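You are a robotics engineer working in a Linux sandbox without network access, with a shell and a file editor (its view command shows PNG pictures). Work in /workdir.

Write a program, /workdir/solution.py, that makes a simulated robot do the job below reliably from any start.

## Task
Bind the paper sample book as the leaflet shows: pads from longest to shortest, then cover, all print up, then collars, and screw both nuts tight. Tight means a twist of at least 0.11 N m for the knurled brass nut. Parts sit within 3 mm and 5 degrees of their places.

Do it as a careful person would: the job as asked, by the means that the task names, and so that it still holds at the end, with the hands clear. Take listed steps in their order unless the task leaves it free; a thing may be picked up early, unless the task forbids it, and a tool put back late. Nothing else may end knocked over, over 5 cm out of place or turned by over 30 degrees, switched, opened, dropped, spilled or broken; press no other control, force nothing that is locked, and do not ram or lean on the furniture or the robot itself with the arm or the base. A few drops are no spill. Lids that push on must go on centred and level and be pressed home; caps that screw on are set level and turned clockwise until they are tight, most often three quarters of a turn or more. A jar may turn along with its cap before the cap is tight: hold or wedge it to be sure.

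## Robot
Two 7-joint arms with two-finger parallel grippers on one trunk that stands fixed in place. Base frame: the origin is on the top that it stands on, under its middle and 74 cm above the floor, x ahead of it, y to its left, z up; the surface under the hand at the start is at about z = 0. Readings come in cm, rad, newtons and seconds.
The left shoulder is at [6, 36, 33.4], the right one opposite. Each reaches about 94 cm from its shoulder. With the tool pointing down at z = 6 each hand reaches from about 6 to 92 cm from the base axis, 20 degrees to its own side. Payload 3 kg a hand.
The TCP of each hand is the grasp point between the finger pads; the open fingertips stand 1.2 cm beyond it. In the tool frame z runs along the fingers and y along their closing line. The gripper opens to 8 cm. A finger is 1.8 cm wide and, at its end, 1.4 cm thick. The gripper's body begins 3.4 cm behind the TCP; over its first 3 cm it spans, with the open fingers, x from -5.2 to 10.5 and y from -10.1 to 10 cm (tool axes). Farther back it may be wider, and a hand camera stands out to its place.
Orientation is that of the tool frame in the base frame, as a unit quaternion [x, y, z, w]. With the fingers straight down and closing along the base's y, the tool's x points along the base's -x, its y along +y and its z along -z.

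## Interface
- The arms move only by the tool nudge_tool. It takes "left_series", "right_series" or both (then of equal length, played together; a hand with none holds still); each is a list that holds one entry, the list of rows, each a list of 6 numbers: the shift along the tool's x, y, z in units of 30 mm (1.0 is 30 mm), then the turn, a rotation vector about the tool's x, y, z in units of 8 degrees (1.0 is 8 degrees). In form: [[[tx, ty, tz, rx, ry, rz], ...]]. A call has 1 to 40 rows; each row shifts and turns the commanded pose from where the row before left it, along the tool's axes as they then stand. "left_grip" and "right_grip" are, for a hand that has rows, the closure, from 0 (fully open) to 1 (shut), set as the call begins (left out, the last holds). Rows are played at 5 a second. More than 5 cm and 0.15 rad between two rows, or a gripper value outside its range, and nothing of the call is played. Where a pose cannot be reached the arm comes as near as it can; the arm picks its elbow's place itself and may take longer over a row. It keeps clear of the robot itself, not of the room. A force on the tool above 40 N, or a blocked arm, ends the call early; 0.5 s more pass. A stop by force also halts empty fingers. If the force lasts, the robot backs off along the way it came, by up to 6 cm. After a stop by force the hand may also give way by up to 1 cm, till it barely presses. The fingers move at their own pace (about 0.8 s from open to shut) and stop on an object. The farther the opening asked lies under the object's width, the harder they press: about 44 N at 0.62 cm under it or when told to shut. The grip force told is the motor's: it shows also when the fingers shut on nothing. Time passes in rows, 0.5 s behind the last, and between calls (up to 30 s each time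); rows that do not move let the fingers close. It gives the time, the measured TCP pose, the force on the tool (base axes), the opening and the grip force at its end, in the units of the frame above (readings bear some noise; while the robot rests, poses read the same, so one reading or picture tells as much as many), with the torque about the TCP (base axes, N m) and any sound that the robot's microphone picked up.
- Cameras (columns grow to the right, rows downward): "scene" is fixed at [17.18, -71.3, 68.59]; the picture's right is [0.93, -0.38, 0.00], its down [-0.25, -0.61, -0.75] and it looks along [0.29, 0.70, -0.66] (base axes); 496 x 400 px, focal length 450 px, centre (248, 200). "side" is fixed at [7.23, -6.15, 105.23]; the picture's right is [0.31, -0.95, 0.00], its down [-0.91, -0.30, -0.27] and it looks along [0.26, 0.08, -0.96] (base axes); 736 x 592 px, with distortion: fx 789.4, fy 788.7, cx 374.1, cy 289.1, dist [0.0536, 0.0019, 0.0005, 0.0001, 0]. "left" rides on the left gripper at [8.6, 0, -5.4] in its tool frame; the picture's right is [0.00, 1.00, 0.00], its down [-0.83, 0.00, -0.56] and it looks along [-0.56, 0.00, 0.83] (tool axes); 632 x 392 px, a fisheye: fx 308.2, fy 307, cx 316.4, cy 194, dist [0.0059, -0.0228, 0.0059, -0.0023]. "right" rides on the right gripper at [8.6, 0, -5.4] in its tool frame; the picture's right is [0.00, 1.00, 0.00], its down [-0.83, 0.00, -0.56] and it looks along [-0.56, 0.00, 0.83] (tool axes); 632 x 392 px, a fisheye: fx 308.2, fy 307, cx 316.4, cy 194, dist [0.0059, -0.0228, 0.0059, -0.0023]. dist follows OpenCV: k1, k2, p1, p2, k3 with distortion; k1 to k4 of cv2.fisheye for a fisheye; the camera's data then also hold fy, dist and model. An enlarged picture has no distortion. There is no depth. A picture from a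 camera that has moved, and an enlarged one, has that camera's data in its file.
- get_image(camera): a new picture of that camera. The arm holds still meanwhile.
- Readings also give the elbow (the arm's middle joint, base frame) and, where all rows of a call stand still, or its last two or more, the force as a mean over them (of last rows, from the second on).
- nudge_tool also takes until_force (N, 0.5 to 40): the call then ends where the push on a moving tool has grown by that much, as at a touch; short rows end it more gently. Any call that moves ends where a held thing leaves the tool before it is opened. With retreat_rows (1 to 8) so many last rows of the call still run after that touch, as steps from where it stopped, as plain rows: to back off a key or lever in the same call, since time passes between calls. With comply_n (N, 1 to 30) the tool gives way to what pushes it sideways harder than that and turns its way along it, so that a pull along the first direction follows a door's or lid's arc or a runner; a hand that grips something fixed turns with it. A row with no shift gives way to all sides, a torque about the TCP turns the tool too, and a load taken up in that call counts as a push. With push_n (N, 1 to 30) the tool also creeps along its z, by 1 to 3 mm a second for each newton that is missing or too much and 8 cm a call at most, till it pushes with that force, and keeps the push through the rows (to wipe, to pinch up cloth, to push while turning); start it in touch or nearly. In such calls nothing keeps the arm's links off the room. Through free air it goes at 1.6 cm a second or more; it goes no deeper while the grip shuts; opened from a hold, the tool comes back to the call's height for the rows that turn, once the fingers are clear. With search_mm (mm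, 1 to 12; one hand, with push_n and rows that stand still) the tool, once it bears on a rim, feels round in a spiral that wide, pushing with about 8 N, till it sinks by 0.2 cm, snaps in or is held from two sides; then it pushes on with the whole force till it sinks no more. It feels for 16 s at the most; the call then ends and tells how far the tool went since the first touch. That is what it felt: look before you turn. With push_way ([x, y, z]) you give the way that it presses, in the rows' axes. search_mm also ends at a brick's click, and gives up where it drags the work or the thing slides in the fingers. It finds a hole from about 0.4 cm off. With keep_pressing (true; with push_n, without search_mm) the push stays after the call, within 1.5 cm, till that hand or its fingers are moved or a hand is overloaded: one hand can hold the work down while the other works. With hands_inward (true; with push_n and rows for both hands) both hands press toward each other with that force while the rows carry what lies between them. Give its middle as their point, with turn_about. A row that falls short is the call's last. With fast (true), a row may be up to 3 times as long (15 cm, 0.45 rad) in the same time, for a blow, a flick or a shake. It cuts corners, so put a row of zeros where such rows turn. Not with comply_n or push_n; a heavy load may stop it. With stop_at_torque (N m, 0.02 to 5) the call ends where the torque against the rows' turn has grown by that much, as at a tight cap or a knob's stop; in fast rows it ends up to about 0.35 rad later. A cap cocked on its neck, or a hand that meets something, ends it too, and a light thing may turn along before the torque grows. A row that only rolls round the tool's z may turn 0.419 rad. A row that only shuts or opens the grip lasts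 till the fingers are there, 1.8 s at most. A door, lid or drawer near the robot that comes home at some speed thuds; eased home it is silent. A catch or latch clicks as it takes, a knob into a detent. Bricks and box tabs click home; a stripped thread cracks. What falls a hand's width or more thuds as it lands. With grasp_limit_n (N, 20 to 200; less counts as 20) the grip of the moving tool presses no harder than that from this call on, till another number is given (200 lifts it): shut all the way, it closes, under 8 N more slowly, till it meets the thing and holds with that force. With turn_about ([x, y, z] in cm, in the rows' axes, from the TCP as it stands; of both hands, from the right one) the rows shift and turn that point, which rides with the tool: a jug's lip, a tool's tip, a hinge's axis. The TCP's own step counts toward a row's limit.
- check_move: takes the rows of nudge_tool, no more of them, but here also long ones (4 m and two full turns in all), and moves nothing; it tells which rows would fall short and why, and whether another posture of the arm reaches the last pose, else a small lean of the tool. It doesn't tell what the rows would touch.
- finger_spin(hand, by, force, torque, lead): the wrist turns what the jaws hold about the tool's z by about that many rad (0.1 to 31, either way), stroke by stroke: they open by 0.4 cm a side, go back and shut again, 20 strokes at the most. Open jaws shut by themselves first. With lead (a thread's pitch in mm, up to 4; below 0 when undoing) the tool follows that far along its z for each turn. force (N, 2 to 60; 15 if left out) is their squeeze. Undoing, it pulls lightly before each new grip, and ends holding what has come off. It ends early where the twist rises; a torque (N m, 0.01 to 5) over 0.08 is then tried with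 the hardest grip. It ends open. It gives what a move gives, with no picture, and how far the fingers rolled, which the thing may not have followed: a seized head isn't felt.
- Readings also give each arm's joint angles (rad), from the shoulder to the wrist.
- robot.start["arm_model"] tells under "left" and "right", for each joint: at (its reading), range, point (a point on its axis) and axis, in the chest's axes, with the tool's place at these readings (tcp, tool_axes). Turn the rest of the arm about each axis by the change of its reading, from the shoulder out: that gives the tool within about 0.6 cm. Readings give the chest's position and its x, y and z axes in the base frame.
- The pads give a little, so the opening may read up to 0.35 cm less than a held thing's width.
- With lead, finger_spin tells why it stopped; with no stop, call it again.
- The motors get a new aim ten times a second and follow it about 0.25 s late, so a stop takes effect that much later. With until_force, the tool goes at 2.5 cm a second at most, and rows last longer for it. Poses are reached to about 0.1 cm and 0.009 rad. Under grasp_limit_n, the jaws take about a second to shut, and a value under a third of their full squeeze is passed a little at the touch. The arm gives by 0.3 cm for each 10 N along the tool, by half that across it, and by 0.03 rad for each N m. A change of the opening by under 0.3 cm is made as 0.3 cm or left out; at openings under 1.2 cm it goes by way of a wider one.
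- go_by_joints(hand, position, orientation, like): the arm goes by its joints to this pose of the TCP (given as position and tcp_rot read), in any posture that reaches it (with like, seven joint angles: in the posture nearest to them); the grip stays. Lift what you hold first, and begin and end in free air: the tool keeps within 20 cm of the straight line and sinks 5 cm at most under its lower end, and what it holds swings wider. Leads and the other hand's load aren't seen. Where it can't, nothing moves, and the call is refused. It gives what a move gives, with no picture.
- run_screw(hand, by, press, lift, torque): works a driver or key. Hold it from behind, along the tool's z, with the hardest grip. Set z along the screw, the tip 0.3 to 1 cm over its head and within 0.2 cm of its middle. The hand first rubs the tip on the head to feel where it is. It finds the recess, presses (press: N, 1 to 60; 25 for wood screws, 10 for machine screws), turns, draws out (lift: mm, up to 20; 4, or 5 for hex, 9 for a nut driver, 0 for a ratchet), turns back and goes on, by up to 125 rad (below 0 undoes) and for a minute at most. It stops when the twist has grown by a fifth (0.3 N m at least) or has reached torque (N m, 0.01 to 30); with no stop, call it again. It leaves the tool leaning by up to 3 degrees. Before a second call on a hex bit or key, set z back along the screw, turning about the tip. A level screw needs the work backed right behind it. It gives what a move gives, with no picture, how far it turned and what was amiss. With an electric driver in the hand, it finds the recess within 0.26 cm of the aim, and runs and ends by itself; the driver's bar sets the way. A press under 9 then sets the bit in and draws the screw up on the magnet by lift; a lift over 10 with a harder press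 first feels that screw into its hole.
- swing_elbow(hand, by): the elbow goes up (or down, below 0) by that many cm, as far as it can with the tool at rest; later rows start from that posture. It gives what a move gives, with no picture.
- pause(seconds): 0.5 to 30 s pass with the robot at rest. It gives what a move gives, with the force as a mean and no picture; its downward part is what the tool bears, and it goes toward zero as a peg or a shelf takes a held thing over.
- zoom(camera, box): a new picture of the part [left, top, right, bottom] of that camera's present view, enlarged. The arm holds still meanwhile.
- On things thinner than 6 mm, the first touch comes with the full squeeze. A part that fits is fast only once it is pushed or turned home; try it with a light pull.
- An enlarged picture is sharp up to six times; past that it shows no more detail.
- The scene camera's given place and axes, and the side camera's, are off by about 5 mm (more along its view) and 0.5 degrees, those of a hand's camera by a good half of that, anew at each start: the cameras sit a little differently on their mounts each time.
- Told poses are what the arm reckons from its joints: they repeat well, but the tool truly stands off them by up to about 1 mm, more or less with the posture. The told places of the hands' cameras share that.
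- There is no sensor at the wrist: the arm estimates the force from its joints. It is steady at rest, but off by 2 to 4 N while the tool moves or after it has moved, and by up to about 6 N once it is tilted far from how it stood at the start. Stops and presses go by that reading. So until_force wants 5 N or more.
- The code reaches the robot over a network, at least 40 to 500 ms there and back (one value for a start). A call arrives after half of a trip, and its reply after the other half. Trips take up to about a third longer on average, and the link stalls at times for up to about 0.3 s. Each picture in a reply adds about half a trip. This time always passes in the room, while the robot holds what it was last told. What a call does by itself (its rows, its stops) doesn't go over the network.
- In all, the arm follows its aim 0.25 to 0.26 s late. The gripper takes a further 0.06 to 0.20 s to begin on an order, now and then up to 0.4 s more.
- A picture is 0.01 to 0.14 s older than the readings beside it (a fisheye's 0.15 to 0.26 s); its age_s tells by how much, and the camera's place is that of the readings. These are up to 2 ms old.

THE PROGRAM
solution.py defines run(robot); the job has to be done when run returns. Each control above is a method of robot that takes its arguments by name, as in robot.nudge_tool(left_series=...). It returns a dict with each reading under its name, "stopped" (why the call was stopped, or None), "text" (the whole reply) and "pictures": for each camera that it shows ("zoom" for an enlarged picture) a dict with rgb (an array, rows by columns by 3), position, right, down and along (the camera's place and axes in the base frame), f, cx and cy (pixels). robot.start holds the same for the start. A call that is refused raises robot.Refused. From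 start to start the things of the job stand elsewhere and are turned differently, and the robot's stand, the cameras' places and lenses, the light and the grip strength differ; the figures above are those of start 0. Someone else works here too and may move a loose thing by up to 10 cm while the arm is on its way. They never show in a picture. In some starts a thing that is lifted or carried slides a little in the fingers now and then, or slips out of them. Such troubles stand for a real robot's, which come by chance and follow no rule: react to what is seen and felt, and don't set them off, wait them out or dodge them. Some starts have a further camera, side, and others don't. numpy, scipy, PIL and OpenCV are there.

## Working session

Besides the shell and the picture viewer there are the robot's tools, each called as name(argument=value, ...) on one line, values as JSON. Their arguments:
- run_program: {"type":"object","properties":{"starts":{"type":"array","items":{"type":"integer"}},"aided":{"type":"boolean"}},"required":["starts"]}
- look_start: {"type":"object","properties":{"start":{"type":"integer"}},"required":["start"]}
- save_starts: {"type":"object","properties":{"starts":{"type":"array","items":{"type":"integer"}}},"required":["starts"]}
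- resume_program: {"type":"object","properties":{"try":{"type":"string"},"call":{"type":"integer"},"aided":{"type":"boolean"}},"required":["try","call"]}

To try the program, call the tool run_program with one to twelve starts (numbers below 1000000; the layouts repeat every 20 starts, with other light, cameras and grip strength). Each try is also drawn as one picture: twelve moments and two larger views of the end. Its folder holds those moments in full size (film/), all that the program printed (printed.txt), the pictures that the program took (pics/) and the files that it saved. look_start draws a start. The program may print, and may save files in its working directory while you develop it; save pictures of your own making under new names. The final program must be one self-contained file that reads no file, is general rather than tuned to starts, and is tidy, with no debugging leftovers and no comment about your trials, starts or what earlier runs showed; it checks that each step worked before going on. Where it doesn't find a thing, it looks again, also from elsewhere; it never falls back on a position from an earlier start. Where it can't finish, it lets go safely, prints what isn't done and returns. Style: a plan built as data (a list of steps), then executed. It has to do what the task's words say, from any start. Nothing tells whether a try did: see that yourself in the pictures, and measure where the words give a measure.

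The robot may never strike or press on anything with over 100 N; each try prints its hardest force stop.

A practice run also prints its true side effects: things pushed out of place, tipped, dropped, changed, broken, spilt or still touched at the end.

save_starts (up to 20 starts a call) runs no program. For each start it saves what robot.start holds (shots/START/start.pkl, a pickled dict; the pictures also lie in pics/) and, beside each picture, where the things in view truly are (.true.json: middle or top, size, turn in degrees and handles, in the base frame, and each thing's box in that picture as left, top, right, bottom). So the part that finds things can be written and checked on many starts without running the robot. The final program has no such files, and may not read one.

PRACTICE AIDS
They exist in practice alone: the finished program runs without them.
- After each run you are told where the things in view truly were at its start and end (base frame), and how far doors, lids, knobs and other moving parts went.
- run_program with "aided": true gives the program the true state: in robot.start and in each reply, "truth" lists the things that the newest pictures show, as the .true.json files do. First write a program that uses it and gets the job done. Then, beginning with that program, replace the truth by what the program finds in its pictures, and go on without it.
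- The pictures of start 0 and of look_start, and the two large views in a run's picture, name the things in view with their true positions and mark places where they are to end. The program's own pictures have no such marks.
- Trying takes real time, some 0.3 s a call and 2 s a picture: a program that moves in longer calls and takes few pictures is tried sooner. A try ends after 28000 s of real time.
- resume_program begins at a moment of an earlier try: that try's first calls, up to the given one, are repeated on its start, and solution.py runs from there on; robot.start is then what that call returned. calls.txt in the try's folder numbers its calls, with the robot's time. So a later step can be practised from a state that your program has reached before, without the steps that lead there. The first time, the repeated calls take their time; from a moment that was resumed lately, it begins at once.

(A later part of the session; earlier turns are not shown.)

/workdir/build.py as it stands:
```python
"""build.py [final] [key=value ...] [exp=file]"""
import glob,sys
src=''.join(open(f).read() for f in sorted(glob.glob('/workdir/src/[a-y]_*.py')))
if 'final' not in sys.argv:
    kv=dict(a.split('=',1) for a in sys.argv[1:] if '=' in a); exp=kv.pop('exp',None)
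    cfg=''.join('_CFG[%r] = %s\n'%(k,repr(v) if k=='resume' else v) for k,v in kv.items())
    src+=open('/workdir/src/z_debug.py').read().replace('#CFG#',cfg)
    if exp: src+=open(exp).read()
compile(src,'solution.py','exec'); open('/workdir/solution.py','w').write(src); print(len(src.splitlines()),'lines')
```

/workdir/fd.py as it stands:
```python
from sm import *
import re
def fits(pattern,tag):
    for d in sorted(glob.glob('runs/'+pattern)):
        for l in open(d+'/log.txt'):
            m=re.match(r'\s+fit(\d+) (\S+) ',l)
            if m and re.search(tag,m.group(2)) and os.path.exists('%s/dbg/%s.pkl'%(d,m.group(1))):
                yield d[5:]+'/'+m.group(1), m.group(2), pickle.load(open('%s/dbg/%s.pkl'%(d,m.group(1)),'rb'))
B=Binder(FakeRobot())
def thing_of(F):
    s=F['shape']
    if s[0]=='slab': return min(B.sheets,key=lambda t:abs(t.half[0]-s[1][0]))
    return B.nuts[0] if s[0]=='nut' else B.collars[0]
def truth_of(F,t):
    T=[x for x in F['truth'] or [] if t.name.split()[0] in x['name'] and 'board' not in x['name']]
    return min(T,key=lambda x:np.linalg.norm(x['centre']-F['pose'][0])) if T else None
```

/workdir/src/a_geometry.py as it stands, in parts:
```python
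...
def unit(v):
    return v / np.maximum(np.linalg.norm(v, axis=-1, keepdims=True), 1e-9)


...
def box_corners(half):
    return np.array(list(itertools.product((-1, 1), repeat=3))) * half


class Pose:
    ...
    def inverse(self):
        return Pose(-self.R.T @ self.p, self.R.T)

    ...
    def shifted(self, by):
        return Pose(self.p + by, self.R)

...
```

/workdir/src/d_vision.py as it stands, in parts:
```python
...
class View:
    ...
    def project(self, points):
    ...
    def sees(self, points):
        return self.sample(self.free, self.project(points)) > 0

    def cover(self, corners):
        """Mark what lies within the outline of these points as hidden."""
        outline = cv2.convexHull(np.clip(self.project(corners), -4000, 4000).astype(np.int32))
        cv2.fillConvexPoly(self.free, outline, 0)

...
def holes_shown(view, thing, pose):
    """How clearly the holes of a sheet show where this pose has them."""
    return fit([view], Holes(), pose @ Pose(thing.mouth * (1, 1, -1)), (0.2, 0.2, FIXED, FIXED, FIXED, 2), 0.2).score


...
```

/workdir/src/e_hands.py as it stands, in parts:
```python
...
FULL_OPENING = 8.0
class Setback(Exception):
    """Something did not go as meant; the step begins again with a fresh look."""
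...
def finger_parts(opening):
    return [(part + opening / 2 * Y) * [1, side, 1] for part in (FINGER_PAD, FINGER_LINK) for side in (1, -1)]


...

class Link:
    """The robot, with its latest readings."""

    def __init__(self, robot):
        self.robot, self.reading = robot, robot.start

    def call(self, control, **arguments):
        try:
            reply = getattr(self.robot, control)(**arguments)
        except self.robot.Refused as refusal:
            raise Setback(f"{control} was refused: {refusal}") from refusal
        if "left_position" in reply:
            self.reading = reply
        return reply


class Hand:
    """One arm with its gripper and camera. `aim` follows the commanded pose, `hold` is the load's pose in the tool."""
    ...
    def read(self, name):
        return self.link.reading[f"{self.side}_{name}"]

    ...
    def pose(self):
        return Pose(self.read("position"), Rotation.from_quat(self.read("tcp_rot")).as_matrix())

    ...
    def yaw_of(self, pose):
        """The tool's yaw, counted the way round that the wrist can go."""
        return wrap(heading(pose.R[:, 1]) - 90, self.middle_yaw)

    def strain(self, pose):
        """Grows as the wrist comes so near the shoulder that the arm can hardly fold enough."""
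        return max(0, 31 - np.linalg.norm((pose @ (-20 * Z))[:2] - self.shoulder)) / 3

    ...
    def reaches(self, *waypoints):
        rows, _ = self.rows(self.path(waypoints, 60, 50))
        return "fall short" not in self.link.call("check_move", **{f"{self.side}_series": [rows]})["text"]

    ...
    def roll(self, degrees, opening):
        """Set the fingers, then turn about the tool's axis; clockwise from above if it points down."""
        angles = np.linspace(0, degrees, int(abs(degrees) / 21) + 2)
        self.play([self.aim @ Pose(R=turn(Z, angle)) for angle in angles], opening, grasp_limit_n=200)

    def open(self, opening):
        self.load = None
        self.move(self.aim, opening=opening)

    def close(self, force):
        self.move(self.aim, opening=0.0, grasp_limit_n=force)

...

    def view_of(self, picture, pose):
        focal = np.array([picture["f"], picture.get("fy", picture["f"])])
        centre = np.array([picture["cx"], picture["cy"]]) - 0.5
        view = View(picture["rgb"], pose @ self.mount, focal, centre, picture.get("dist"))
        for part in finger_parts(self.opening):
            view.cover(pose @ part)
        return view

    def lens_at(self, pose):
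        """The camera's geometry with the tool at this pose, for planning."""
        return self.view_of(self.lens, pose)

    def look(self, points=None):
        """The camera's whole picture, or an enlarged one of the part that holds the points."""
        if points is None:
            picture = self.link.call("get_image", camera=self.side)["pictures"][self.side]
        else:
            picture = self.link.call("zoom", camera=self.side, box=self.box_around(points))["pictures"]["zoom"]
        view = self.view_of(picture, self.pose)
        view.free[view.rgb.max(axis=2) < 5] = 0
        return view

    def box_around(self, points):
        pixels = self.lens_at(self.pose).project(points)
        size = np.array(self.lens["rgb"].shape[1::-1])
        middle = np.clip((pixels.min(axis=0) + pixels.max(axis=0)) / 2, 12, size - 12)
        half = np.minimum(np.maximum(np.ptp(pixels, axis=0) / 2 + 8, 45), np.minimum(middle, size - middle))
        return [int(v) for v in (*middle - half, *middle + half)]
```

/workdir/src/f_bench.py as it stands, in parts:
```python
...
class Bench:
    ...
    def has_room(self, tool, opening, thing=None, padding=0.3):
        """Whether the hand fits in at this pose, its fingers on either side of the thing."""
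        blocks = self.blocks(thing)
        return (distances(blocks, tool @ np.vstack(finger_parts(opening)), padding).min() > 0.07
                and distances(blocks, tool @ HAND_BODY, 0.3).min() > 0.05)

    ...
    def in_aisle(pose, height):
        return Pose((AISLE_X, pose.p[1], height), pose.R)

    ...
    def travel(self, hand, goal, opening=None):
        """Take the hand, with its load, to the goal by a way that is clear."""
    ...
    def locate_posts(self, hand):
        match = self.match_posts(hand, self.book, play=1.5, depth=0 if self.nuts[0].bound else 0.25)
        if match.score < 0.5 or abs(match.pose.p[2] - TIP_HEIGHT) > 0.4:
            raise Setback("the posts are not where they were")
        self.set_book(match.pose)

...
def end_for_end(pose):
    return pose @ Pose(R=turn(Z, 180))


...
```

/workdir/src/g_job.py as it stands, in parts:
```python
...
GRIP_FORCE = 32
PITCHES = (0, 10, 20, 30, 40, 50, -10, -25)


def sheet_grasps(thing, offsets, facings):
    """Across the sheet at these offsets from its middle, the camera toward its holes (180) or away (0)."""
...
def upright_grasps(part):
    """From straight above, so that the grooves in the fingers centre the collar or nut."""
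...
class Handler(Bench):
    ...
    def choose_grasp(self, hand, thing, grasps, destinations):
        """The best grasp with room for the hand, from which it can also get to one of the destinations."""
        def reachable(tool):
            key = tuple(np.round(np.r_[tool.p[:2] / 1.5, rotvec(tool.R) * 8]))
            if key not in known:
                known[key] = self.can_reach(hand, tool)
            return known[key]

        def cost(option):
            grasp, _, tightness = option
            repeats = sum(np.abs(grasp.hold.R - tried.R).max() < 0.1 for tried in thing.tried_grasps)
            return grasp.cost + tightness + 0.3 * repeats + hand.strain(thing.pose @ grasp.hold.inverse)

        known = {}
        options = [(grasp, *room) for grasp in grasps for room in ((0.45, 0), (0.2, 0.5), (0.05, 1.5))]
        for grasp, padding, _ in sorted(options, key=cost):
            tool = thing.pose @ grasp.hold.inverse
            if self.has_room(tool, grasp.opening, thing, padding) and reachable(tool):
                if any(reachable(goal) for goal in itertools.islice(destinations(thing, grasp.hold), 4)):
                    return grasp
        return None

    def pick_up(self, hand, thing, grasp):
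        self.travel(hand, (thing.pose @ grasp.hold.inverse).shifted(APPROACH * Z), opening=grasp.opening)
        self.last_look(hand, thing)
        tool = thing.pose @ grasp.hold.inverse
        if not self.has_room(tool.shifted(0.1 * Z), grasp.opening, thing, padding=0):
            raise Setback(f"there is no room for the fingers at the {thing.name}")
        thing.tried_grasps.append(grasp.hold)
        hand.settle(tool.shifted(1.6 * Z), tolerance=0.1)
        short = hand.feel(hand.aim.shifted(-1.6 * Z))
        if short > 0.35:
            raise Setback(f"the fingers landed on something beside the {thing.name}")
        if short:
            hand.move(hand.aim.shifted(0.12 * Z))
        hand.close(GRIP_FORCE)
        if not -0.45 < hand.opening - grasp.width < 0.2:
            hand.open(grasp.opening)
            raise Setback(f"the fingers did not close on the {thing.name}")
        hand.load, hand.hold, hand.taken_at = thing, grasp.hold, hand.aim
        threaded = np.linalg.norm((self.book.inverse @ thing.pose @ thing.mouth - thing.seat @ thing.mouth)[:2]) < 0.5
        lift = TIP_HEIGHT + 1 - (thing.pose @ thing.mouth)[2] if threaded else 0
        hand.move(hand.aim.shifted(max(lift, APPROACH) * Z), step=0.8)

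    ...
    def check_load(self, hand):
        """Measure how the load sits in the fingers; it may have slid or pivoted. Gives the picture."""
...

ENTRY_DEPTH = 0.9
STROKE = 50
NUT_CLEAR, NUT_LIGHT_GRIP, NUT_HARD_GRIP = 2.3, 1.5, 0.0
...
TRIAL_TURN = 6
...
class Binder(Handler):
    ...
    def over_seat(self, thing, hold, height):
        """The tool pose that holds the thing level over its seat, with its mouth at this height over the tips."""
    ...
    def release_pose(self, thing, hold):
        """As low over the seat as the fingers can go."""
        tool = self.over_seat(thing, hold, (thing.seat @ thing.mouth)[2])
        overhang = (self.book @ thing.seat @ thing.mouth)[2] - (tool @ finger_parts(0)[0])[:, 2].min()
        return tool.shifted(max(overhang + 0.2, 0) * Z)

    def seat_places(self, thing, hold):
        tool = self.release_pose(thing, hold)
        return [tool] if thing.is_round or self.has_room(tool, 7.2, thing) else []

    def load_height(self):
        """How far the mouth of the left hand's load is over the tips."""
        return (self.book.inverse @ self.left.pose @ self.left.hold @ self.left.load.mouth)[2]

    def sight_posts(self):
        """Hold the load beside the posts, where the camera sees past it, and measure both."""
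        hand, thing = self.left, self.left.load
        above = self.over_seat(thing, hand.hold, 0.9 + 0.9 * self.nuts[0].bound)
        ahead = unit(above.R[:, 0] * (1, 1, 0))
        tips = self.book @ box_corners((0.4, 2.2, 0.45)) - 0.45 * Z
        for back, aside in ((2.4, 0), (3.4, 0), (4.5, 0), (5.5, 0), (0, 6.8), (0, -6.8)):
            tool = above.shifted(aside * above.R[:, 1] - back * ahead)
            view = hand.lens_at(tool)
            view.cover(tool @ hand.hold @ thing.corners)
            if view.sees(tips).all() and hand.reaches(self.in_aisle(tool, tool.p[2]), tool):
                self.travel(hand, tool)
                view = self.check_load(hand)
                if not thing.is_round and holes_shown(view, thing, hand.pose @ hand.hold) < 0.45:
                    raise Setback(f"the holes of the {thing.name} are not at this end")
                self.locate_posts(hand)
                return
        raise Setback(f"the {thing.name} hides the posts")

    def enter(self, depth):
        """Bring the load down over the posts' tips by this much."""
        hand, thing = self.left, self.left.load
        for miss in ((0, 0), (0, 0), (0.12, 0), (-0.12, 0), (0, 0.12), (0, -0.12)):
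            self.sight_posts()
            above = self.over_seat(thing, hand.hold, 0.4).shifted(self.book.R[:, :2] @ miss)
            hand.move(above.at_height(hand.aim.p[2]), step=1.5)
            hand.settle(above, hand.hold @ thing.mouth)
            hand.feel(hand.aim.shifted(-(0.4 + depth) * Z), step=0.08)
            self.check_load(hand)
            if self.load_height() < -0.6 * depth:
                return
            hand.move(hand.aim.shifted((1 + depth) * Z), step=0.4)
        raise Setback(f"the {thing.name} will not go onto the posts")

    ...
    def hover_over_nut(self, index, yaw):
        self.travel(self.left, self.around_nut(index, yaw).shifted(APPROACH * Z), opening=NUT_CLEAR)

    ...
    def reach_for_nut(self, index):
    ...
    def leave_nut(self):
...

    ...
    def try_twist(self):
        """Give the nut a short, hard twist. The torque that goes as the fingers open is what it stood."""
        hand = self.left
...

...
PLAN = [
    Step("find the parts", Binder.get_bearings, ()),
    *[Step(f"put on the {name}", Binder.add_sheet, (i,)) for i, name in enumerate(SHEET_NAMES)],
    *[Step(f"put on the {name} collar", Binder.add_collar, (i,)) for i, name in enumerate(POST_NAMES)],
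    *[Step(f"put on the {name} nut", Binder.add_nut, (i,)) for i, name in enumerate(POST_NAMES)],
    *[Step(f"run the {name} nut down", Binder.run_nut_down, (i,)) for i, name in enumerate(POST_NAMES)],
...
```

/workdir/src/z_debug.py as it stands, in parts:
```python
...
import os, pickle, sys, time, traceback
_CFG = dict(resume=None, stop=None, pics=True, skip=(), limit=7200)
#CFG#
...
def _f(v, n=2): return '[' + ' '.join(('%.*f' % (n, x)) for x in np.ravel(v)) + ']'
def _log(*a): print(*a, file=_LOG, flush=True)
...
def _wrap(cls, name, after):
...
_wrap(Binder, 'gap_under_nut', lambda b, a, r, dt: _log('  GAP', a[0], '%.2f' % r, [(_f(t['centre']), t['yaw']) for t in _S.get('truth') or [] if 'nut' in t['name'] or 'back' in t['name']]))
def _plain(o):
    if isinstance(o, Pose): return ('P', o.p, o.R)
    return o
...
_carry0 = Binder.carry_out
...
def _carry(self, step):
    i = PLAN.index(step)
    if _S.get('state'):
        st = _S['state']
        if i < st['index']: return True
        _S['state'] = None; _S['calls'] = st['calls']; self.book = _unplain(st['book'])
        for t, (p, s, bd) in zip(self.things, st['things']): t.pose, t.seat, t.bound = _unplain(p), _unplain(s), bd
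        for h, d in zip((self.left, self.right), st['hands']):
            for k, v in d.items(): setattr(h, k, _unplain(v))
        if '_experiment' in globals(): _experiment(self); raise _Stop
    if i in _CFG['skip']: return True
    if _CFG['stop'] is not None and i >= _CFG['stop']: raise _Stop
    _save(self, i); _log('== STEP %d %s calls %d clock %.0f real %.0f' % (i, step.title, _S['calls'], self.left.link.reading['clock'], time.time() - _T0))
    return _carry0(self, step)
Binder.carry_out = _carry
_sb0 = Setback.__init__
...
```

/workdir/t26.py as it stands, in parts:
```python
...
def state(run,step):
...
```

```bash
cd /workdir && python3 - <<'EOF'
p='src/e_hands.py'; s=open(p).read()
s=s.replace('''class Link:''','''def sameness(a, b):
    """1 for two tool poses that are alike; falls off as they have the fingers and the wrist in other places."""
    marks = np.array([(0, 2, 1), (0, -2, 1), (0, 0, -2)])
    return max(np.exp(-np.square(a @ marks - b @ (marks * (1, side, 1))).sum(axis=1).max() / 2) for side in (1, -1))


class Link:''')
s=s.replace('''    def view_of(self, picture, pose):''','''    def view_of(self, picture, pose, opening):''')
s=s.replace("for part in finger_parts(self.opening):","for part in finger_parts(opening):")
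s=s.replace('''    def lens_at(self, pose):
        """The camera's geometry with the tool at this pose, for planning."""
        return self.view_of(self.lens, pose)''','''    def lens_at(self, pose, opening):
        """The camera's geometry with the tool at this pose, for planning."""
        return self.view_of(self.lens, pose, opening)''')
s=s.replace("view = self.view_of(picture, self.pose)","view = self.view_of(picture, self.pose, self.opening)")
s=s.replace("pixels = self.lens_at(self.pose).project(points)","pixels = self.lens_at(self.pose, self.opening).project(points)")
open(p,'w').write(s)

p='src/g_job.py'; s=open(p).read()
old=s[s.index("        def cost(option):"):s.index("            if self.has_room(tool, grasp.opening, thing, padding) and reachable(tool):")]
new='''        known, options = {}, []
        for grasp in grasps:
            tool = thing.pose @ grasp.hold.inverse
            cost = grasp.cost + hand.strain(tool) + sum(sameness(tool, tried) for tried in thing.tried_grasps)
            options += [(cost + tightness, grasp, tool, padding) for padding, tightness in FINGER_ROOM]
        for _, grasp, tool, padding in sorted(options, key=lambda option: option[0]):
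'''
s=s.replace(old,new)
s=s.replace('''PITCHES = (0, 10, 20, 30, 40, 50, -10, -25)
''','''PITCHES = (0, 10, 20, 30, 40, 50, -10, -25)
FINGER_ROOM = ((0.45, 0.0), (0.2, 0.5), (0.05, 1.5))  # room to spare, and what it adds to a grasp's cost
''')
s=s.replace('''        if not self.has_room(tool.shifted(0.1 * Z), grasp.opening, thing, padding=0):
            raise Setback(f"there is no room for the fingers at the {thing.name}")
        thing.tried_grasps.append(grasp.hold)
''','''        thing.tried_grasps.append(tool)
        if not self.has_room(tool.shifted(0.1 * Z), grasp.opening, thing, padding=0):
            raise Setback(f"there is no room for the fingers at the {thing.name}")
''')
old=s[s.index("    def seat_places(self, thing, hold):"):s.index("    def load_height(self):")]
new='''    def sighting_poses(self, thing, hold):
        """Tool poses that hold the thing beside the posts, so that the camera sees them past it."""
        above = self.over_seat(thing, hold, 0.9 + 0.9 * self.nuts[0].bound)
        ahead = unit(above.R[:, 0] * (1, 1, 0))
        tips = self.book @ box_corners((0.4, 2.2, 0.45)) - 0.45 * Z
        for back, aside in SIGHTING_OFFSETS:
            tool = above.shifted(aside * above.R[:, 1] - back * ahead)
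            view = self.left.lens_at(tool, 2 * thing.half[1])
            view.cover(tool @ hold @ thing.corners)
            if view.sees(tips).all():
                yield tool

    def seat_places(self, thing, hold):
        """The release pose, if the thing can be threaded when it is held like this."""
        tool = self.release_pose(thing, hold)
        room = thing.is_round or self.has_room(tool, 7.2, thing)
        return [tool] if room and any(self.sighting_poses(thing, hold)) else []

'''
s=s.replace(old,new)
old=s[s.index("    def sight_posts(self):"):s.index("    def enter(self, depth):")]
new='''    def sight_posts(self):
        """Hold the load beside the posts and measure both."""
        hand, thing = self.left, self.left.load
        poses = self.sighting_poses(thing, hand.hold)
        tool = next((tool for tool in poses if hand.reaches(self.in_aisle(tool, tool.p[2]), tool)), None)
        if tool is None:
            raise Setback(f"the {thing.name} hides the posts")
        self.travel(hand, tool)
        view = self.check_load(hand)
        if not thing.is_round and holes_shown(view, thing, hand.pose @ hand.hold) < 0.45:
            raise Setback(f"the holes of the {thing.name} are not at this end")
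        self.locate_posts(hand)

'''
s=s.replace(old,new)
s=s.replace('''ENTRY_DEPTH = 0.9
''','''SIGHTING_OFFSETS = ((2.4, 0), (3.4, 0), (4.5, 0), (5.5, 0), (0, 6.8), (0, -6.8), (-2.5, 6.8), (-2.5, -6.8))
ENTRY_DEPTH = 0.9
''')
open(p,'w').write(s)

p='src/z_debug.py'; s=open(p).read()
s=s.replace("_CFG = dict(resume=None,","_CFG = dict(probe=False, resume=None,")
s=s.replace('''def _plain(o):''','''def _nut_truth(b, tag):
    b.left.look(b.book @ box_corners((1.5, 3, 1)))
    _log('  NUTS', tag, [(_f(t['centre'][::2], 1), t['yaw']) for t in _S.get('truth') or [] if 'nut' in t['name'] or 'back' in t['name']])
_roll0 = Hand.roll
def _roll(self, degrees, opening):
    _roll0(self, degrees, opening)
    if _CFG['probe'] and degrees < 0 and sys._getframe(1).f_code.co_name == 'tighten_nut': _nut_truth(_S['binder'], 'stroke')
Hand.roll = _roll
_wrap(Binder, 'reach_for_nut', lambda b, a, r, dt: _CFG['probe'] and _nut_truth(b, 'reach'))
def _probe(b):
    for i in (0, 1):
        b.hover_over_nut(i, STROKE); b.right.close(20); b.reach_for_nut(i)
        _log('  PROBE', i)
        for k in range(14): b.try_twist()
        _nut_truth(b, 'after14'); b.left.roll(-14 * TRIAL_TURN, NUT_CLEAR)
        for k in range(2):
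            b.left.roll(2 * STROKE, NUT_HARD_GRIP); b.left.roll(-2 * STROKE, NUT_CLEAR); _nut_truth(b, 'extra')
        b.right.open(FULL_OPENING); b.leave_nut()
def _plain(o):''')
s=s.replace('''    i = PLAN.index(step)
''','''    i = PLAN.index(step); _S['binder'] = self
''')
s=s.replace('''    return _carry0(self, step)
''','''    if _CFG['probe'] and i == 18 and all(n.bound for n in self.nuts):
        try: _probe(self)
        except Setback: pass
    return _carry0(self, step)
''')
open(p,'w').write(s)
EOF
python3 build.py probe=True limit=9000 && python3 t26.py | head -8 && cat > t36.py <<'EOF'
from t26 import *
for step in (1,3,5,9):
    b=state('035_start64',step); t=b.sheets[step-1]
    if t.pose.yaw<0: t.pose=end_for_end(t.pose)
    for k in range(3):
        t0=time.time(); g=b.choose_grasp(b.left,t,sheet_grasps(t,(0,0.7,-0.7,1.4,-1.4),[180]),b.seat_places); tool=t.pose@g.hold.inverse
        print(t.name,'%.2f'%g.cost,g.hold.inverse.p,np.degrees(np.arcsin(tool.R[2,1])),g.opening,'%.1fs'%(time.time()-t0)); t.tried_grasps.append(tool)
b=state('035_start64',10); P=b.collars[0]; P.pose=Pose((33.5,-24,1.2))
for k in range(5):
    g=b.choose_grasp(b.left,P,upright_grasps(P),b.seat_places); tool=P.pose@g.hold.inverse; print(b.left.yaw_of(tool),tool.p,g.opening); P.tried_grasps.append(tool)
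EOF
python3 t36.py
```

```text
1819 lines
033_start42 collar [40.018 -5.094  0.707] axis [ 1.    -0.016 -0.003] board [44.669  2.285] 5184 0.2 0.8s
    cost 3.24 [0.75 0.   0.95] w1.50 o2.50 yaw -181 pitch -25 ->  [ 34.808 -19.145   2.51 ] yaw 0 50 lean 15
033_start43 collar [39.661  2.592  0.674] axis [-0.999  0.046 -0.006] board [44.091  2.036] 5156 0.2 0.4s
    cost 3.20 [0.75 0.   0.95] w1.50 o2.50 yaw -183 pitch -25 ->  [34.577 23.236  2.51 ] yaw 0 50 lean 15
033_start54 collar [39.635 -0.254  0.764] axis [-0.721  0.021  0.692] board [43.803  2.214] 5632 0.2 1.3s
    cost 1.40 [-0.75  0.    0.7 ] w1.50 o2.50 yaw -2 pitch 0 ->  [ 33.313 -18.912   2.461] yaw 0 45 lean 1
033_start57 collar [ 42.008 -12.218   0.776] axis [ 0.132 -0.73   0.671] board [43.708  2.   ] 5666 0.2 1.6s
    cost 1.88 [-0.25  0.    1.2 ] w1.50 o2.50 yaw -80 pitch 30 ->  [ 32.675 -19.366   2.43 ] yaw 0 -20 lean 2
purple pad 0.18 [-0.308  0.     0.861] 7.4003778379476896e-06 7.0 0.0s
purple pad 0.63 [0.95  0.    0.909] 7.4003778379476896e-06 7.0 0.0s
purple pad 0.65 [-1.708  0.     0.861] 7.4003778379476896e-06 7.0 0.0s
green pad 0.20 [-0.156  0.     0.767] 4.582474991618842e-06 7.0 0.0s
green pad 0.78 [-1.708  0.     0.861] 4.582474991618841e-06 7.0 0.0s
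green pad 0.28 [0.392 0.    0.861] 4.582474991618841e-06 7.0 0.0s
orange pad 0.44 [-0.856  0.     0.767] -3.1349533074813974e-06 7.0 0.0s
orange pad 0.56 [ 0.156 -0.     0.767] -3.1349533074813974e-06 7.0 0.0s
orange pad 0.92 [-1.708  0.     0.861] -3.134953307481397e-06 7.0 0.0s
cover 0.60 [0.392 0.    1.136] 9.965307819391e-06 7.0 0.0s
cover 0.76 [ 0.38  -0.     1.165] 9.965307819391001e-06 7.0 0.0s
cover 1.13 [-0.579  0.     1.184] 9.965307819391001e-06 7.0 0.0s
0.0 [ 33.5  -24.     2.26] 2.5
-70.0 [ 33.5  -24.     2.26] 2.5
40.0 [ 33.5  -24.     2.26] 2.5
-30.0 [ 33.5  -24.     2.26] 2.5
-100.0 [ 33.5  -24.     2.26] 2.5
```

run_program(starts=[64,60,61,65,66,67,68,69], aided=true)

```text
start 64: the program ran to its end; ended at 1319 s after 941 calls; force stops 0; side effects: none; picture: runs/036_start64/film.png
truly, at the start (base frame, cm): back board with posts middle [29.5, -3.0, 3.9], turned -90.0 degrees; purple paper pad middle [32.2, 25.5, 1.9], turned -90.0 degrees; blue paper pad middle [40.8, -31.5, 1.9], turned -90.0 degrees; green paper pad middle [23.6, -31.5, 1.9], turned -90.0 degrees; yellow paper pad middle [49.4, 25.5, 1.9], turned -90.0 degrees; orange paper pad middle [49.4, -31.5, 1.9], turned -90.0 degrees; red paper pad middle [23.6, 25.5, 1.9], turned -90.0 degrees; pink paper pad middle [40.8, 25.5, 1.9], turned -90.0 degrees; white paper pad middle [32.2, -31.5, 1.9], turned -90.0 degrees; front cover middle [44.0, 5.5, 1.8], turned -90.0 degrees; steel collar middle [39.2, -7.0, 0.4], turned 12.0 degrees; steel collar middle [41.9, 12.3, 0.4], turned -18.0 degrees; knurled brass nut middle [41.3, -11.5, 1.5], turned -43.0 degrees; knurled brass nut middle [49.3, -17.0, 0.7], turned -2.0 degrees; sample book leaflet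 middle [62.6, -3.0, 13.3], turned -90.0 degrees; left pad board middle [36.5, 25.5, 0.8], turned -90.0 degrees
truly, at the end (base frame, cm): back board with posts middle [29.4, -3.2, 3.9], turned -93.0 degrees; purple paper pad middle [29.5, -3.0, 1.0], turned -93.0 degrees; blue paper pad middle [29.5, -2.2, 1.6], turned -93.0 degrees; green paper pad middle [29.5, -1.6, 2.2], turned -93.0 degrees; yellow paper pad middle [29.6, -0.8, 2.8], turned -92.0 degrees; orange paper pad middle [29.6, -0.2, 3.4], turned -92.0 degrees; red paper pad middle [29.6, 0.5, 3.9], turned -92.0 degrees; pink paper pad middle [29.7, 1.2, 4.5], turned -92.0 degrees; white paper pad middle [29.7, 1.9, 5.1], turned -92.0 degrees; front cover middle [29.7, 2.6, 5.6], turned -92.0 degrees; steel collar middle [31.6, 5.5, 6.1], turned -21.0 degrees; steel collar middle [28.1, 5.7, 6.1], turned 25.0 degrees; knurled brass nut middle [28.0, 5.7, 7.2], turned 175.0 degrees; knurled brass nut middle [31.6, 5.6, 7.2], turned -150.0 degrees; teal t-shirt middle [43.3, -63.0, 3.0], its own corners (two of the hem, then the upper outer ends) [[35.6, -60.9, 0.2], [42.2, -65.9, 0.5], [42.1, -71.6, 0.1], [37.8, -54.1, 0.1]], the middle of its top edge [53.2, -65.5, 0.9], 18% lying open
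The first nut stood a twist of 0.26 N m.
The second nut stood a twist of 0.16 N m.
The book is bound and both nuts are tight.

start 60: the program ran to its end; ended at 364 s after 285 calls; force stops 0; side effects: none; picture: runs/036_start60/film.png
truly, at the start (base frame, cm): back board with posts middle [29.5, 2.0, 3.9], turned -90.0 degrees; purple paper pad middle [32.2, 30.5, 1.9], turned -90.0 degrees; blue paper pad middle [40.8, -26.5, 1.9], turned -90.0 degrees; green paper pad middle [23.6, -26.5, 1.9], turned -90.0 degrees; yellow paper pad middle [49.4, 30.5, 1.9], turned -90.0 degrees; orange paper pad middle [49.4, -26.5, 1.9], turned -90.0 degrees; red paper pad middle [23.6, 30.5, 1.9], turned -90.0 degrees; pink paper pad middle [40.8, 30.5, 1.9], turned -90.0 degrees; white paper pad middle [32.2, -26.5, 1.9], turned -90.0 degrees; front cover middle [45.5, 11.7, 1.8], turned -86.0 degrees; steel collar middle [46.7, -6.5, 1.2], turned -113.0 degrees; steel collar middle [39.5, -5.0, 0.4], turned 124.0 degrees; knurled brass nut middle [49.3, -2.6, 1.5], turned -127.0 degrees; knurled brass nut middle [49.9, 1.1, 1.5], turned 22.0 degrees; sample book leaflet middle [62.6, 2.0, 13.3], turned -90.0 degrees; right pad board middle [36.5, -26.5, 0.8], turned -90.0 degrees
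truly, at the end (base frame, cm): back board with posts middle [29.6, 2.3, 3.9], turned -90.0 degrees; purple paper pad middle [29.5, 2.5, 1.0], turned -90.0 degrees; blue paper pad middle [29.5, 3.2, 1.6], turned -90.0 degrees; green paper pad middle [29.5, 3.9, 2.2], turned -90.0 degrees; yellow paper pad middle [29.5, 4.6, 2.8], turned -91.0 degrees; orange paper pad middle [29.5, 5.5, 5.4], turned -90.0 degrees; red paper pad middle [23.6, 30.5, 1.9], turned -90.0 degrees; pink paper pad middle [40.8, 30.5, 1.9], turned -90.0 degrees; white paper pad middle [32.2, -26.5, 1.9], turned -90.0 degrees; front cover middle [45.5, 11.7, 1.8], turned -86.0 degrees; steel collar middle [46.7, -6.5, 1.2], turned -113.0 degrees; steel collar middle [39.5, -5.0, 0.4], turned 124.0 degrees; knurled brass nut middle [49.3, -2.6, 1.5], turned -127.0 degrees; knurled brass nut middle [49.9, 1.1, 1.5], turned 22.0 degrees; teal t-shirt middle [43.4, -58.0, 3.0], its own corners (two of the hem, then the upper outer ends) [[35.6, -55.9, 0.2], [42.2, -60.9, 0.5], [42.1, -66.6, 0.1], [37.8, -49.1, 0.1]], the middle of its top edge [53.2, -60.5, 0.9], 18% lying open
put on the orange pad: the orange pad slipped out of the fingers
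put on the orange pad: the orange pad is not to be seen lying print up
put on the orange pad: the orange pad is not to be seen lying print up
put on the orange pad: the orange pad is not to be seen lying print up
put on the orange pad: the orange pad is not to be seen lying print up
put on the orange pad: the orange pad is not to be seen lying print up
Not done: put on the orange pad; put on the red pad; put on the pink pad; put on the white pad; put on the cover; put on the first collar; put on the second collar; put on the first nut; put on the second nut; run the first nut down; run the second nut down; tighten the first nut; tighten the second nut; take the hands away

start 61: the program ran to its end; ended at 379 s after 241 calls; force stops 0; side effects: none; picture: runs/036_start61/film.png
truly, at the start (base frame, cm): back board with posts middle [29.5, 2.0, 3.9], turned -90.0 degrees; purple paper pad middle [32.0, 29.0, 1.9], turned -89.0 degrees; blue paper pad middle [41.2, -27.9, 1.9], turned -89.0 degrees; green paper pad middle [24.0, -28.1, 1.9], turned -89.0 degrees; yellow paper pad middle [49.2, 29.2, 1.9], turned -89.0 degrees; orange paper pad middle [49.8, -27.8, 1.9], turned -89.0 degrees; red paper pad middle [23.4, 28.9, 1.9], turned -89.0 degrees; pink paper pad middle [40.6, 29.1, 1.9], turned -89.0 degrees; white paper pad middle [32.6, -28.0, 1.9], turned -89.0 degrees; front cover middle [44.0, 10.5, 1.8], turned -90.0 degrees; steel collar middle [49.3, 14.6, 0.4], turned -59.0 degrees; steel collar middle [40.5, 0.5, 1.2], turned -143.0 degrees; knurled brass nut middle [38.8, -6.1, 0.7], turned 23.0 degrees; knurled brass nut middle [49.9, -13.2, 0.7], turned -116.0 degrees; left pad board middle [36.3, 29.0, 0.8], turned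 -89.0 degrees; sample book leaflet middle [62.7, 0.8, 13.3], turned -89.0 degrees
truly, at the end (base frame, cm): back board with posts middle [29.5, 1.9, 3.9], turned -90.0 degrees; purple paper pad middle [29.5, 2.1, 1.0], turned -90.0 degrees; blue paper pad middle [29.5, 2.8, 1.6], turned -90.0 degrees; green paper pad middle [29.4, 3.6, 2.2], turned -90.0 degrees; yellow paper pad middle [29.6, 4.4, 5.2], turned -89.0 degrees; orange paper pad middle [49.8, -27.8, 1.9], turned -89.0 degrees; red paper pad middle [23.4, 28.9, 1.9], turned -89.0 degrees; pink paper pad middle [40.6, 29.1, 1.9], turned -89.0 degrees; white paper pad middle [32.6, -28.0, 1.9], turned -89.0 degrees; front cover middle [44.0, 10.5, 1.8], turned -90.0 degrees; steel collar middle [49.3, 14.6, 0.4], turned -59.0 degrees; steel collar middle [40.5, 0.5, 1.2], turned -143.0 degrees; knurled brass nut middle [38.8, -6.1, 0.7], turned 23.0 degrees; knurled brass nut middle [49.9, -13.2, 0.7], turned -116.0 degrees; teal t-shirt middle [43.4, -58.0, 3.0], its own corners (two of the hem, then the upper outer ends) [[35.6, -55.9, 0.2], [42.2, -60.9, 0.5], [42.1, -66.6, 0.1], [37.8, -49.1, 0.1]], the middle of its top edge [53.2, -60.5, 0.9], 18% lying open
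put on the yellow pad: the yellow pad slipped out of the fingers
put on the yellow pad: the yellow pad is not to be seen lying print up
put on the yellow pad: the yellow pad is not to be seen lying print up
put on the yellow pad: the yellow pad is not to be seen lying print up
put on the yellow pad: the yellow pad is not to be seen lying print up
put on the yellow pad: the yellow pad is not to be seen lying print up
Not done: put on the yellow pad; put on the orange pad; put on the red pad; put on the pink pad; put on the white pad; put on the cover; put on the first collar; put on the second collar; put on the first nut; put on the second nut; run the first nut down; run the second nut down; tighten the first nut; tighten the second nut; take the hands away

start 65: the program ran to its end; ended at 1301 s after 896 calls; force stops 0; side effects: none; picture: runs/036_start65/film.png
truly, at the start (base frame, cm): back board with posts middle [29.8, -4.4, 3.9], turned -87.0 degrees; purple paper pad middle [32.3, 25.5, 1.9], turned -90.0 degrees; blue paper pad middle [40.8, -31.5, 1.9], turned -90.0 degrees; green paper pad middle [23.6, -31.5, 1.9], turned -90.0 degrees; yellow paper pad middle [49.5, 25.4, 1.9], turned -90.0 degrees; orange paper pad middle [49.4, -31.5, 1.9], turned -90.0 degrees; red paper pad middle [23.6, 25.5, 1.9], turned -90.0 degrees; pink paper pad middle [40.9, 25.5, 1.9], turned -90.0 degrees; white paper pad middle [32.2, -31.5, 1.9], turned -90.0 degrees; front cover middle [44.8, 6.0, 1.8], turned -93.0 degrees; steel collar middle [46.9, -9.3, 1.2], turned -62.0 degrees; steel collar middle [41.1, -5.0, 1.2], turned -103.0 degrees; knurled brass nut middle [40.8, -17.9, 0.7], turned 9.0 degrees; knurled brass nut middle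 [47.9, -17.6, 0.7], turned 100.0 degrees; sample book leaflet middle [62.6, -3.1, 13.3], turned -90.0 degrees; cover board middle [44.4, -2.4, 0.8], turned -93.0 degrees
truly, at the end (base frame, cm): back board with posts middle [30.0, -4.4, 3.9], turned -86.0 degrees; purple paper pad middle [30.0, -4.2, 1.0], turned -86.0 degrees; blue paper pad middle [29.9, -3.5, 1.6], turned -86.0 degrees; green paper pad middle [29.9, -2.8, 2.2], turned -86.0 degrees; yellow paper pad middle [29.8, -2.1, 2.8], turned -87.0 degrees; orange paper pad middle [29.9, -1.4, 3.3], turned -86.0 degrees; red paper pad middle [29.7, -0.7, 3.9], turned -86.0 degrees; pink paper pad middle [29.7, 0.0, 4.5], turned -86.0 degrees; white paper pad middle [29.7, 0.7, 5.1], turned -86.0 degrees; front cover middle [29.7, 1.4, 5.6], turned -86.0 degrees; steel collar middle [27.6, 4.3, 6.1], turned -102.0 degrees; steel collar middle [31.2, 4.5, 6.1], turned -144.0 degrees; knurled brass nut middle [27.6, 4.3, 7.2], turned -76.0 degrees; knurled brass nut middle [31.2, 4.5, 7.2], turned -106.0 degrees; teal t-shirt middle [43.3, -63.0, 3.0], its own corners (two of the hem, then the upper outer ends) [[35.6, -60.9, 0.2], [42.2, -65.9, 0.5], [42.1, -71.6, 0.1], [37.8, -54.1, 0.1]], the middle of its top edge [53.2, -65.5, 0.9], 18% lying open
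The first nut stood a twist of 0.27 N m.
The second nut stood a twist of 0.22 N m.
The book is bound and both nuts are tight.

start 66: the program ran to its end; ended at 1678 s after 1095 calls; force stops 0; side effects: none; picture: runs/036_start66/film.png
truly, at the start (base frame, cm): back board with posts middle [29.5, 7.0, 3.9], turned -90.0 degrees; purple paper pad middle [31.4, 34.1, 1.9], turned -89.0 degrees; blue paper pad middle [41.1, -22.7, 1.9], turned -89.0 degrees; green paper pad middle [23.9, -23.0, 1.9], turned -89.0 degrees; yellow paper pad middle [48.6, 34.5, 1.9], turned -89.0 degrees; orange paper pad middle [49.7, -22.5, 1.9], turned -89.0 degrees; red paper pad middle [22.8, 34.0, 1.9], turned -89.0 degrees; pink paper pad middle [40.0, 34.3, 1.9], turned -89.0 degrees; white paper pad middle [32.5, -22.8, 1.9], turned -89.0 degrees; front cover middle [44.0, 15.5, 1.8], turned -90.0 degrees; steel collar middle [39.2, -7.9, 0.4], turned 150.0 degrees; steel collar middle [49.5, 13.6, 0.4], turned -99.0 degrees; knurled brass nut middle [49.5, 19.5, 0.7], turned 167.0 degrees; knurled brass nut middle [38.9, 2.9, 0.7], turned 19.0 degrees; sample book leaflet middle [62.4, 6.2, 13.3], turned -89.0 degrees; cover board middle [44.0, 7.0, 0.8], turned -90.0 degrees
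truly, at the end (base frame, cm): back board with posts middle [19.8, 19.8, 3.9], turned 146.0 degrees; purple paper pad middle [19.9, 19.7, 1.0], turned 146.0 degrees; blue paper pad middle [20.5, 19.3, 1.6], turned 146.0 degrees; green paper pad middle [21.1, 18.9, 2.2], turned 146.0 degrees; yellow paper pad middle [21.6, 18.5, 2.8], turned 146.0 degrees; orange paper pad middle [22.2, 18.1, 3.3], turned 146.0 degrees; red paper pad middle [22.8, 17.7, 3.9], turned 146.0 degrees; pink paper pad middle [23.4, 17.3, 4.5], turned 146.0 degrees; white paper pad middle [24.0, 17.0, 5.1], turned 146.0 degrees; front cover middle [24.5, 16.6, 5.6], turned 146.0 degrees; steel collar middle [26.0, 13.4, 6.1], turned -37.0 degrees; steel collar middle [28.0, 16.3, 6.1], turned 81.0 degrees; knurled brass nut middle [28.1, 16.3, 7.2], turned -88.0 degrees; knurled brass nut middle [26.0, 13.3, 7.2], turned 99.0 degrees; green work mat middle [29.5, 7.0, 0.2], turned -90.0 degrees; cover board middle [44.0, 7.0, 0.8], turned -90.0 degrees
put on the yellow pad: the yellow pad slipped out of the fingers
The first nut stood a twist of 0.19 N m.
The second nut stood a twist of 0.22 N m.
take the hands away: the right hand has no clear way
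take the hands away: the right hand has no clear way
take the hands away: the right hand has no clear way
take the hands away: the right hand has no clear way
take the hands away: the right hand has no clear way
take the hands away: the right hand has no clear way
take the hands away: the right hand has no clear way
take the hands away: the right hand has no clear way
take the hands away: the right hand has no clear way
take the hands away: the right hand has no clear way
take the hands away: the right hand has no clear way
take the hands away: the right hand has no clear way
Not done: take the hands away

start 67: the program ran to its end; ended at 288 s after 187 calls; force stops 0; side effects: none; picture: runs/036_start67/film.png
truly, at the start (base frame, cm): back board with posts middle [29.5, 2.0, 3.9], turned -90.0 degrees; purple paper pad middle [32.2, 30.5, 1.9], turned -90.0 degrees; blue paper pad middle [40.8, -26.5, 1.9], turned -90.0 degrees; green paper pad middle [23.6, -26.5, 1.9], turned -90.0 degrees; yellow paper pad middle [49.4, 30.5, 1.9], turned -90.0 degrees; orange paper pad middle [49.4, -26.5, 1.9], turned -90.0 degrees; red paper pad middle [23.6, 30.5, 1.9], turned -90.0 degrees; pink paper pad middle [40.8, 30.5, 1.9], turned -90.0 degrees; white paper pad middle [32.2, -26.5, 1.9], turned -90.0 degrees; front cover middle [44.0, 10.5, 1.8], turned -90.0 degrees; steel collar middle [49.8, -2.1, 0.4], turned 172.0 degrees; steel collar middle [40.4, -4.1, 1.2], turned 21.0 degrees; knurled brass nut middle [47.3, -10.5, 1.5], turned 164.0 degrees; knurled brass nut middle [39.0, -12.5, 0.7], turned -130.0 degrees; right pad board middle [36.5, -26.5, 0.8], turned -90.0 degrees; sample book leaflet middle [62.6, 2.0, 13.3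], turned -90.0 degrees
truly, at the end (base frame, cm): back board with posts middle [29.5, 2.1, 3.9], turned -90.0 degrees; purple paper pad middle [29.5, 2.2, 1.0], turned -90.0 degrees; blue paper pad middle [29.5, 3.0, 1.6], turned -90.0 degrees; green paper pad middle [30.3, 3.7, 5.2], turned -92.0 degrees; yellow paper pad middle [49.4, 30.5, 1.9], turned -90.0 degrees; orange paper pad middle [49.4, -26.5, 1.9], turned -90.0 degrees; red paper pad middle [23.6, 30.5, 1.9], turned -90.0 degrees; pink paper pad middle [40.8, 30.5, 1.9], turned -90.0 degrees; white paper pad middle [32.2, -26.5, 1.9], turned -90.0 degrees; front cover middle [44.0, 10.5, 1.8], turned -90.0 degrees; steel collar middle [49.8, -2.1, 0.4], turned 172.0 degrees; steel collar middle [40.4, -4.1, 1.2], turned 21.0 degrees; knurled brass nut middle [47.3, -10.5, 1.5], turned 164.0 degrees; knurled brass nut middle [39.0, -12.5, 0.7], turned -130.0 degrees; teal t-shirt middle [43.4, -58.0, 3.0], its own corners (two of the hem, then the upper outer ends) [[35.6, -55.9, 0.2], [42.2, -60.9, 0.5], [42.1, -66.6, 0.1], [37.8, -49.1, 0.1]], the middle of its top edge [53.2, -60.5, 0.9], 18% lying open
put on the green pad: the green pad slipped out of the fingers
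put on the green pad: the posts are not to be seen
put on the green pad: the posts are not to be seen
put on the green pad: the posts are not to be seen
put on the green pad: the posts are not to be seen
put on the green pad: the posts are not to be seen
Not done: put on the green pad; put on the yellow pad; put on the orange pad; put on the red pad; put on the pink pad; put on the white pad; put on the cover; put on the first collar; put on the second collar; put on the first nut; put on the second nut; run the first nut down; run the second nut down; tighten the first nut; tighten the second nut; take the hands away

start 68: the program ran to its end; ended at 1121 s after 840 calls; force stops 0; side effects: none; picture: runs/036_start68/film.png
truly, at the start (base frame, cm): back board with posts middle [29.5, 2.0, 3.9], turned -90.0 degrees; purple paper pad middle [32.2, 30.5, 1.9], turned -90.0 degrees; blue paper pad middle [40.8, -26.5, 1.9], turned -90.0 degrees; green paper pad middle [23.6, -26.5, 1.9], turned -90.0 degrees; yellow paper pad middle [49.4, 30.5, 1.9], turned -90.0 degrees; orange paper pad middle [49.4, -26.5, 1.9], turned -90.0 degrees; red paper pad middle [23.6, 30.5, 1.9], turned -90.0 degrees; pink paper pad middle [40.8, 30.5, 1.9], turned -90.0 degrees; white paper pad middle [32.2, -26.5, 1.9], turned -90.0 degrees; front cover middle [44.0, 10.5, 1.8], turned -90.0 degrees; steel collar middle [47.1, -10.8, 1.2], turned -109.0 degrees; steel collar middle [49.6, 7.9, 0.4], turned -107.0 degrees; knurled brass nut middle [39.2, 0.2, 0.7], turned 68.0 degrees; knurled brass nut middle [38.9, -11.8, 0.7], turned -88.0 degrees; sample book leaflet middle [62.6, 2.0, 13.3], turned -90.0 degrees; left pad board middle [36.5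, 30.5, 0.8], turned -90.0 degrees
truly, at the end (base frame, cm): back board with posts middle [29.4, 2.4, 3.9], turned -92.0 degrees; purple paper pad middle [29.5, 2.6, 1.0], turned -92.0 degrees; blue paper pad middle [29.5, 3.3, 1.6], turned -92.0 degrees; green paper pad middle [29.6, 4.0, 2.2], turned -92.0 degrees; yellow paper pad middle [29.6, 4.7, 2.8], turned -92.0 degrees; orange paper pad middle [29.6, 5.4, 3.3], turned -92.0 degrees; red paper pad middle [29.7, 6.1, 3.9], turned -92.0 degrees; pink paper pad middle [29.7, 6.8, 4.5], turned -92.0 degrees; white paper pad middle [29.7, 7.5, 5.1], turned -92.0 degrees; front cover middle [29.7, 8.2, 5.6], turned -92.0 degrees; steel collar middle [28.0, 11.3, 6.1], turned -152.0 degrees; steel collar middle [31.6, 11.2, 6.1], turned -153.0 degrees; knurled brass nut middle [28.0, 11.3, 7.2], turned -72.0 degrees; knurled brass nut middle [31.6, 11.1, 7.2], turned 46.0 degrees; teal t-shirt middle [43.3, -58.0, 3.0], its own corners (two of the hem, then the upper outer ends) [[35.6, -55.9, 0.2], [42.2, -60.9, 0.5], [42.1, -66.6, 0.1], [37.8, -49.1, 0.1]], the middle of its top edge [53.2, -60.5, 0.9], 18% lying open
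put on the pink pad: the pink pad slipped out of the fingers
The first nut stood a twist of 0.23 N m.
The second nut stood a twist of 0.26 N m.
The book is bound and both nuts are tight.

start 69: the program ran to its end; ended at 1236 s after 871 calls; force stops 0; side effects: none; picture: runs/036_start69/film.png
truly, at the start (base frame, cm): back board with posts middle [29.5, 2.0, 3.9], turned -90.0 degrees; purple paper pad middle [32.2, 30.5, 1.9], turned -90.0 degrees; blue paper pad middle [40.8, -26.5, 1.9], turned -90.0 degrees; green paper pad middle [23.6, -26.5, 1.9], turned -90.0 degrees; yellow paper pad middle [49.4, 30.5, 1.9], turned -90.0 degrees; orange paper pad middle [49.4, -26.5, 1.9], turned -90.0 degrees; red paper pad middle [23.6, 30.5, 1.9], turned -90.0 degrees; pink paper pad middle [40.8, 30.5, 1.9], turned -90.0 degrees; white paper pad middle [32.2, -26.5, 1.9], turned -90.0 degrees; front cover middle [45.2, 10.3, 1.8], turned -90.0 degrees; steel collar middle [38.4, -11.1, 0.4], turned -98.0 degrees; steel collar middle [46.6, -5.4, 1.2], turned 165.0 degrees; knurled brass nut middle [39.6, 1.5, 0.7], turned 142.0 degrees; knurled brass nut middle [48.5, -2.0, 1.5], turned 17.0 degrees; sample book leaflet middle [62.6, 2.0, 13.3], turned -90.0 degrees; left pad board middle [36.5, 30.5, 0.8], turned -90.0 degrees
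truly, at the end (base frame, cm): back board with posts middle [29.5, 2.3, 3.9], turned -90.0 degrees; purple paper pad middle [29.5, 2.5, 1.0], turned -90.0 degrees; blue paper pad middle [29.5, 3.2, 1.6], turned -90.0 degrees; green paper pad middle [29.5, 3.9, 2.2], turned -90.0 degrees; yellow paper pad middle [29.5, 4.6, 2.8], turned -90.0 degrees; orange paper pad middle [29.5, 5.3, 3.3], turned -90.0 degrees; red paper pad middle [29.5, 6.0, 3.9], turned -90.0 degrees; pink paper pad middle [29.5, 6.7, 4.5], turned -90.0 degrees; white paper pad middle [29.5, 7.4, 5.1], turned -90.0 degrees; front cover middle [29.5, 8.1, 5.6], turned -90.0 degrees; steel collar middle [31.3, 11.1, 6.1], turned -128.0 degrees; steel collar middle [27.7, 11.2, 6.1], turned 115.0 degrees; knurled brass nut middle [27.7, 11.1, 7.2], turned -4.0 degrees; knurled brass nut middle [31.3, 11.1, 7.2], turned -179.0 degrees; teal t-shirt middle [43.3, -58.0, 3.0], its own corners (two of the hem, then the upper outer ends) [[35.6, -55.9, 0.2], [42.2, -60.9, 0.5], [42.1, -66.6, 0.1], [37.8, -49.1, 0.1]], the middle of its top edge [53.2, -60.5, 0.9], 18% lying open
The first nut stood a twist of 0.22 N m.
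The second nut stood a twist of 0.26 N m.
The book is bound and both nuts are tight.
```

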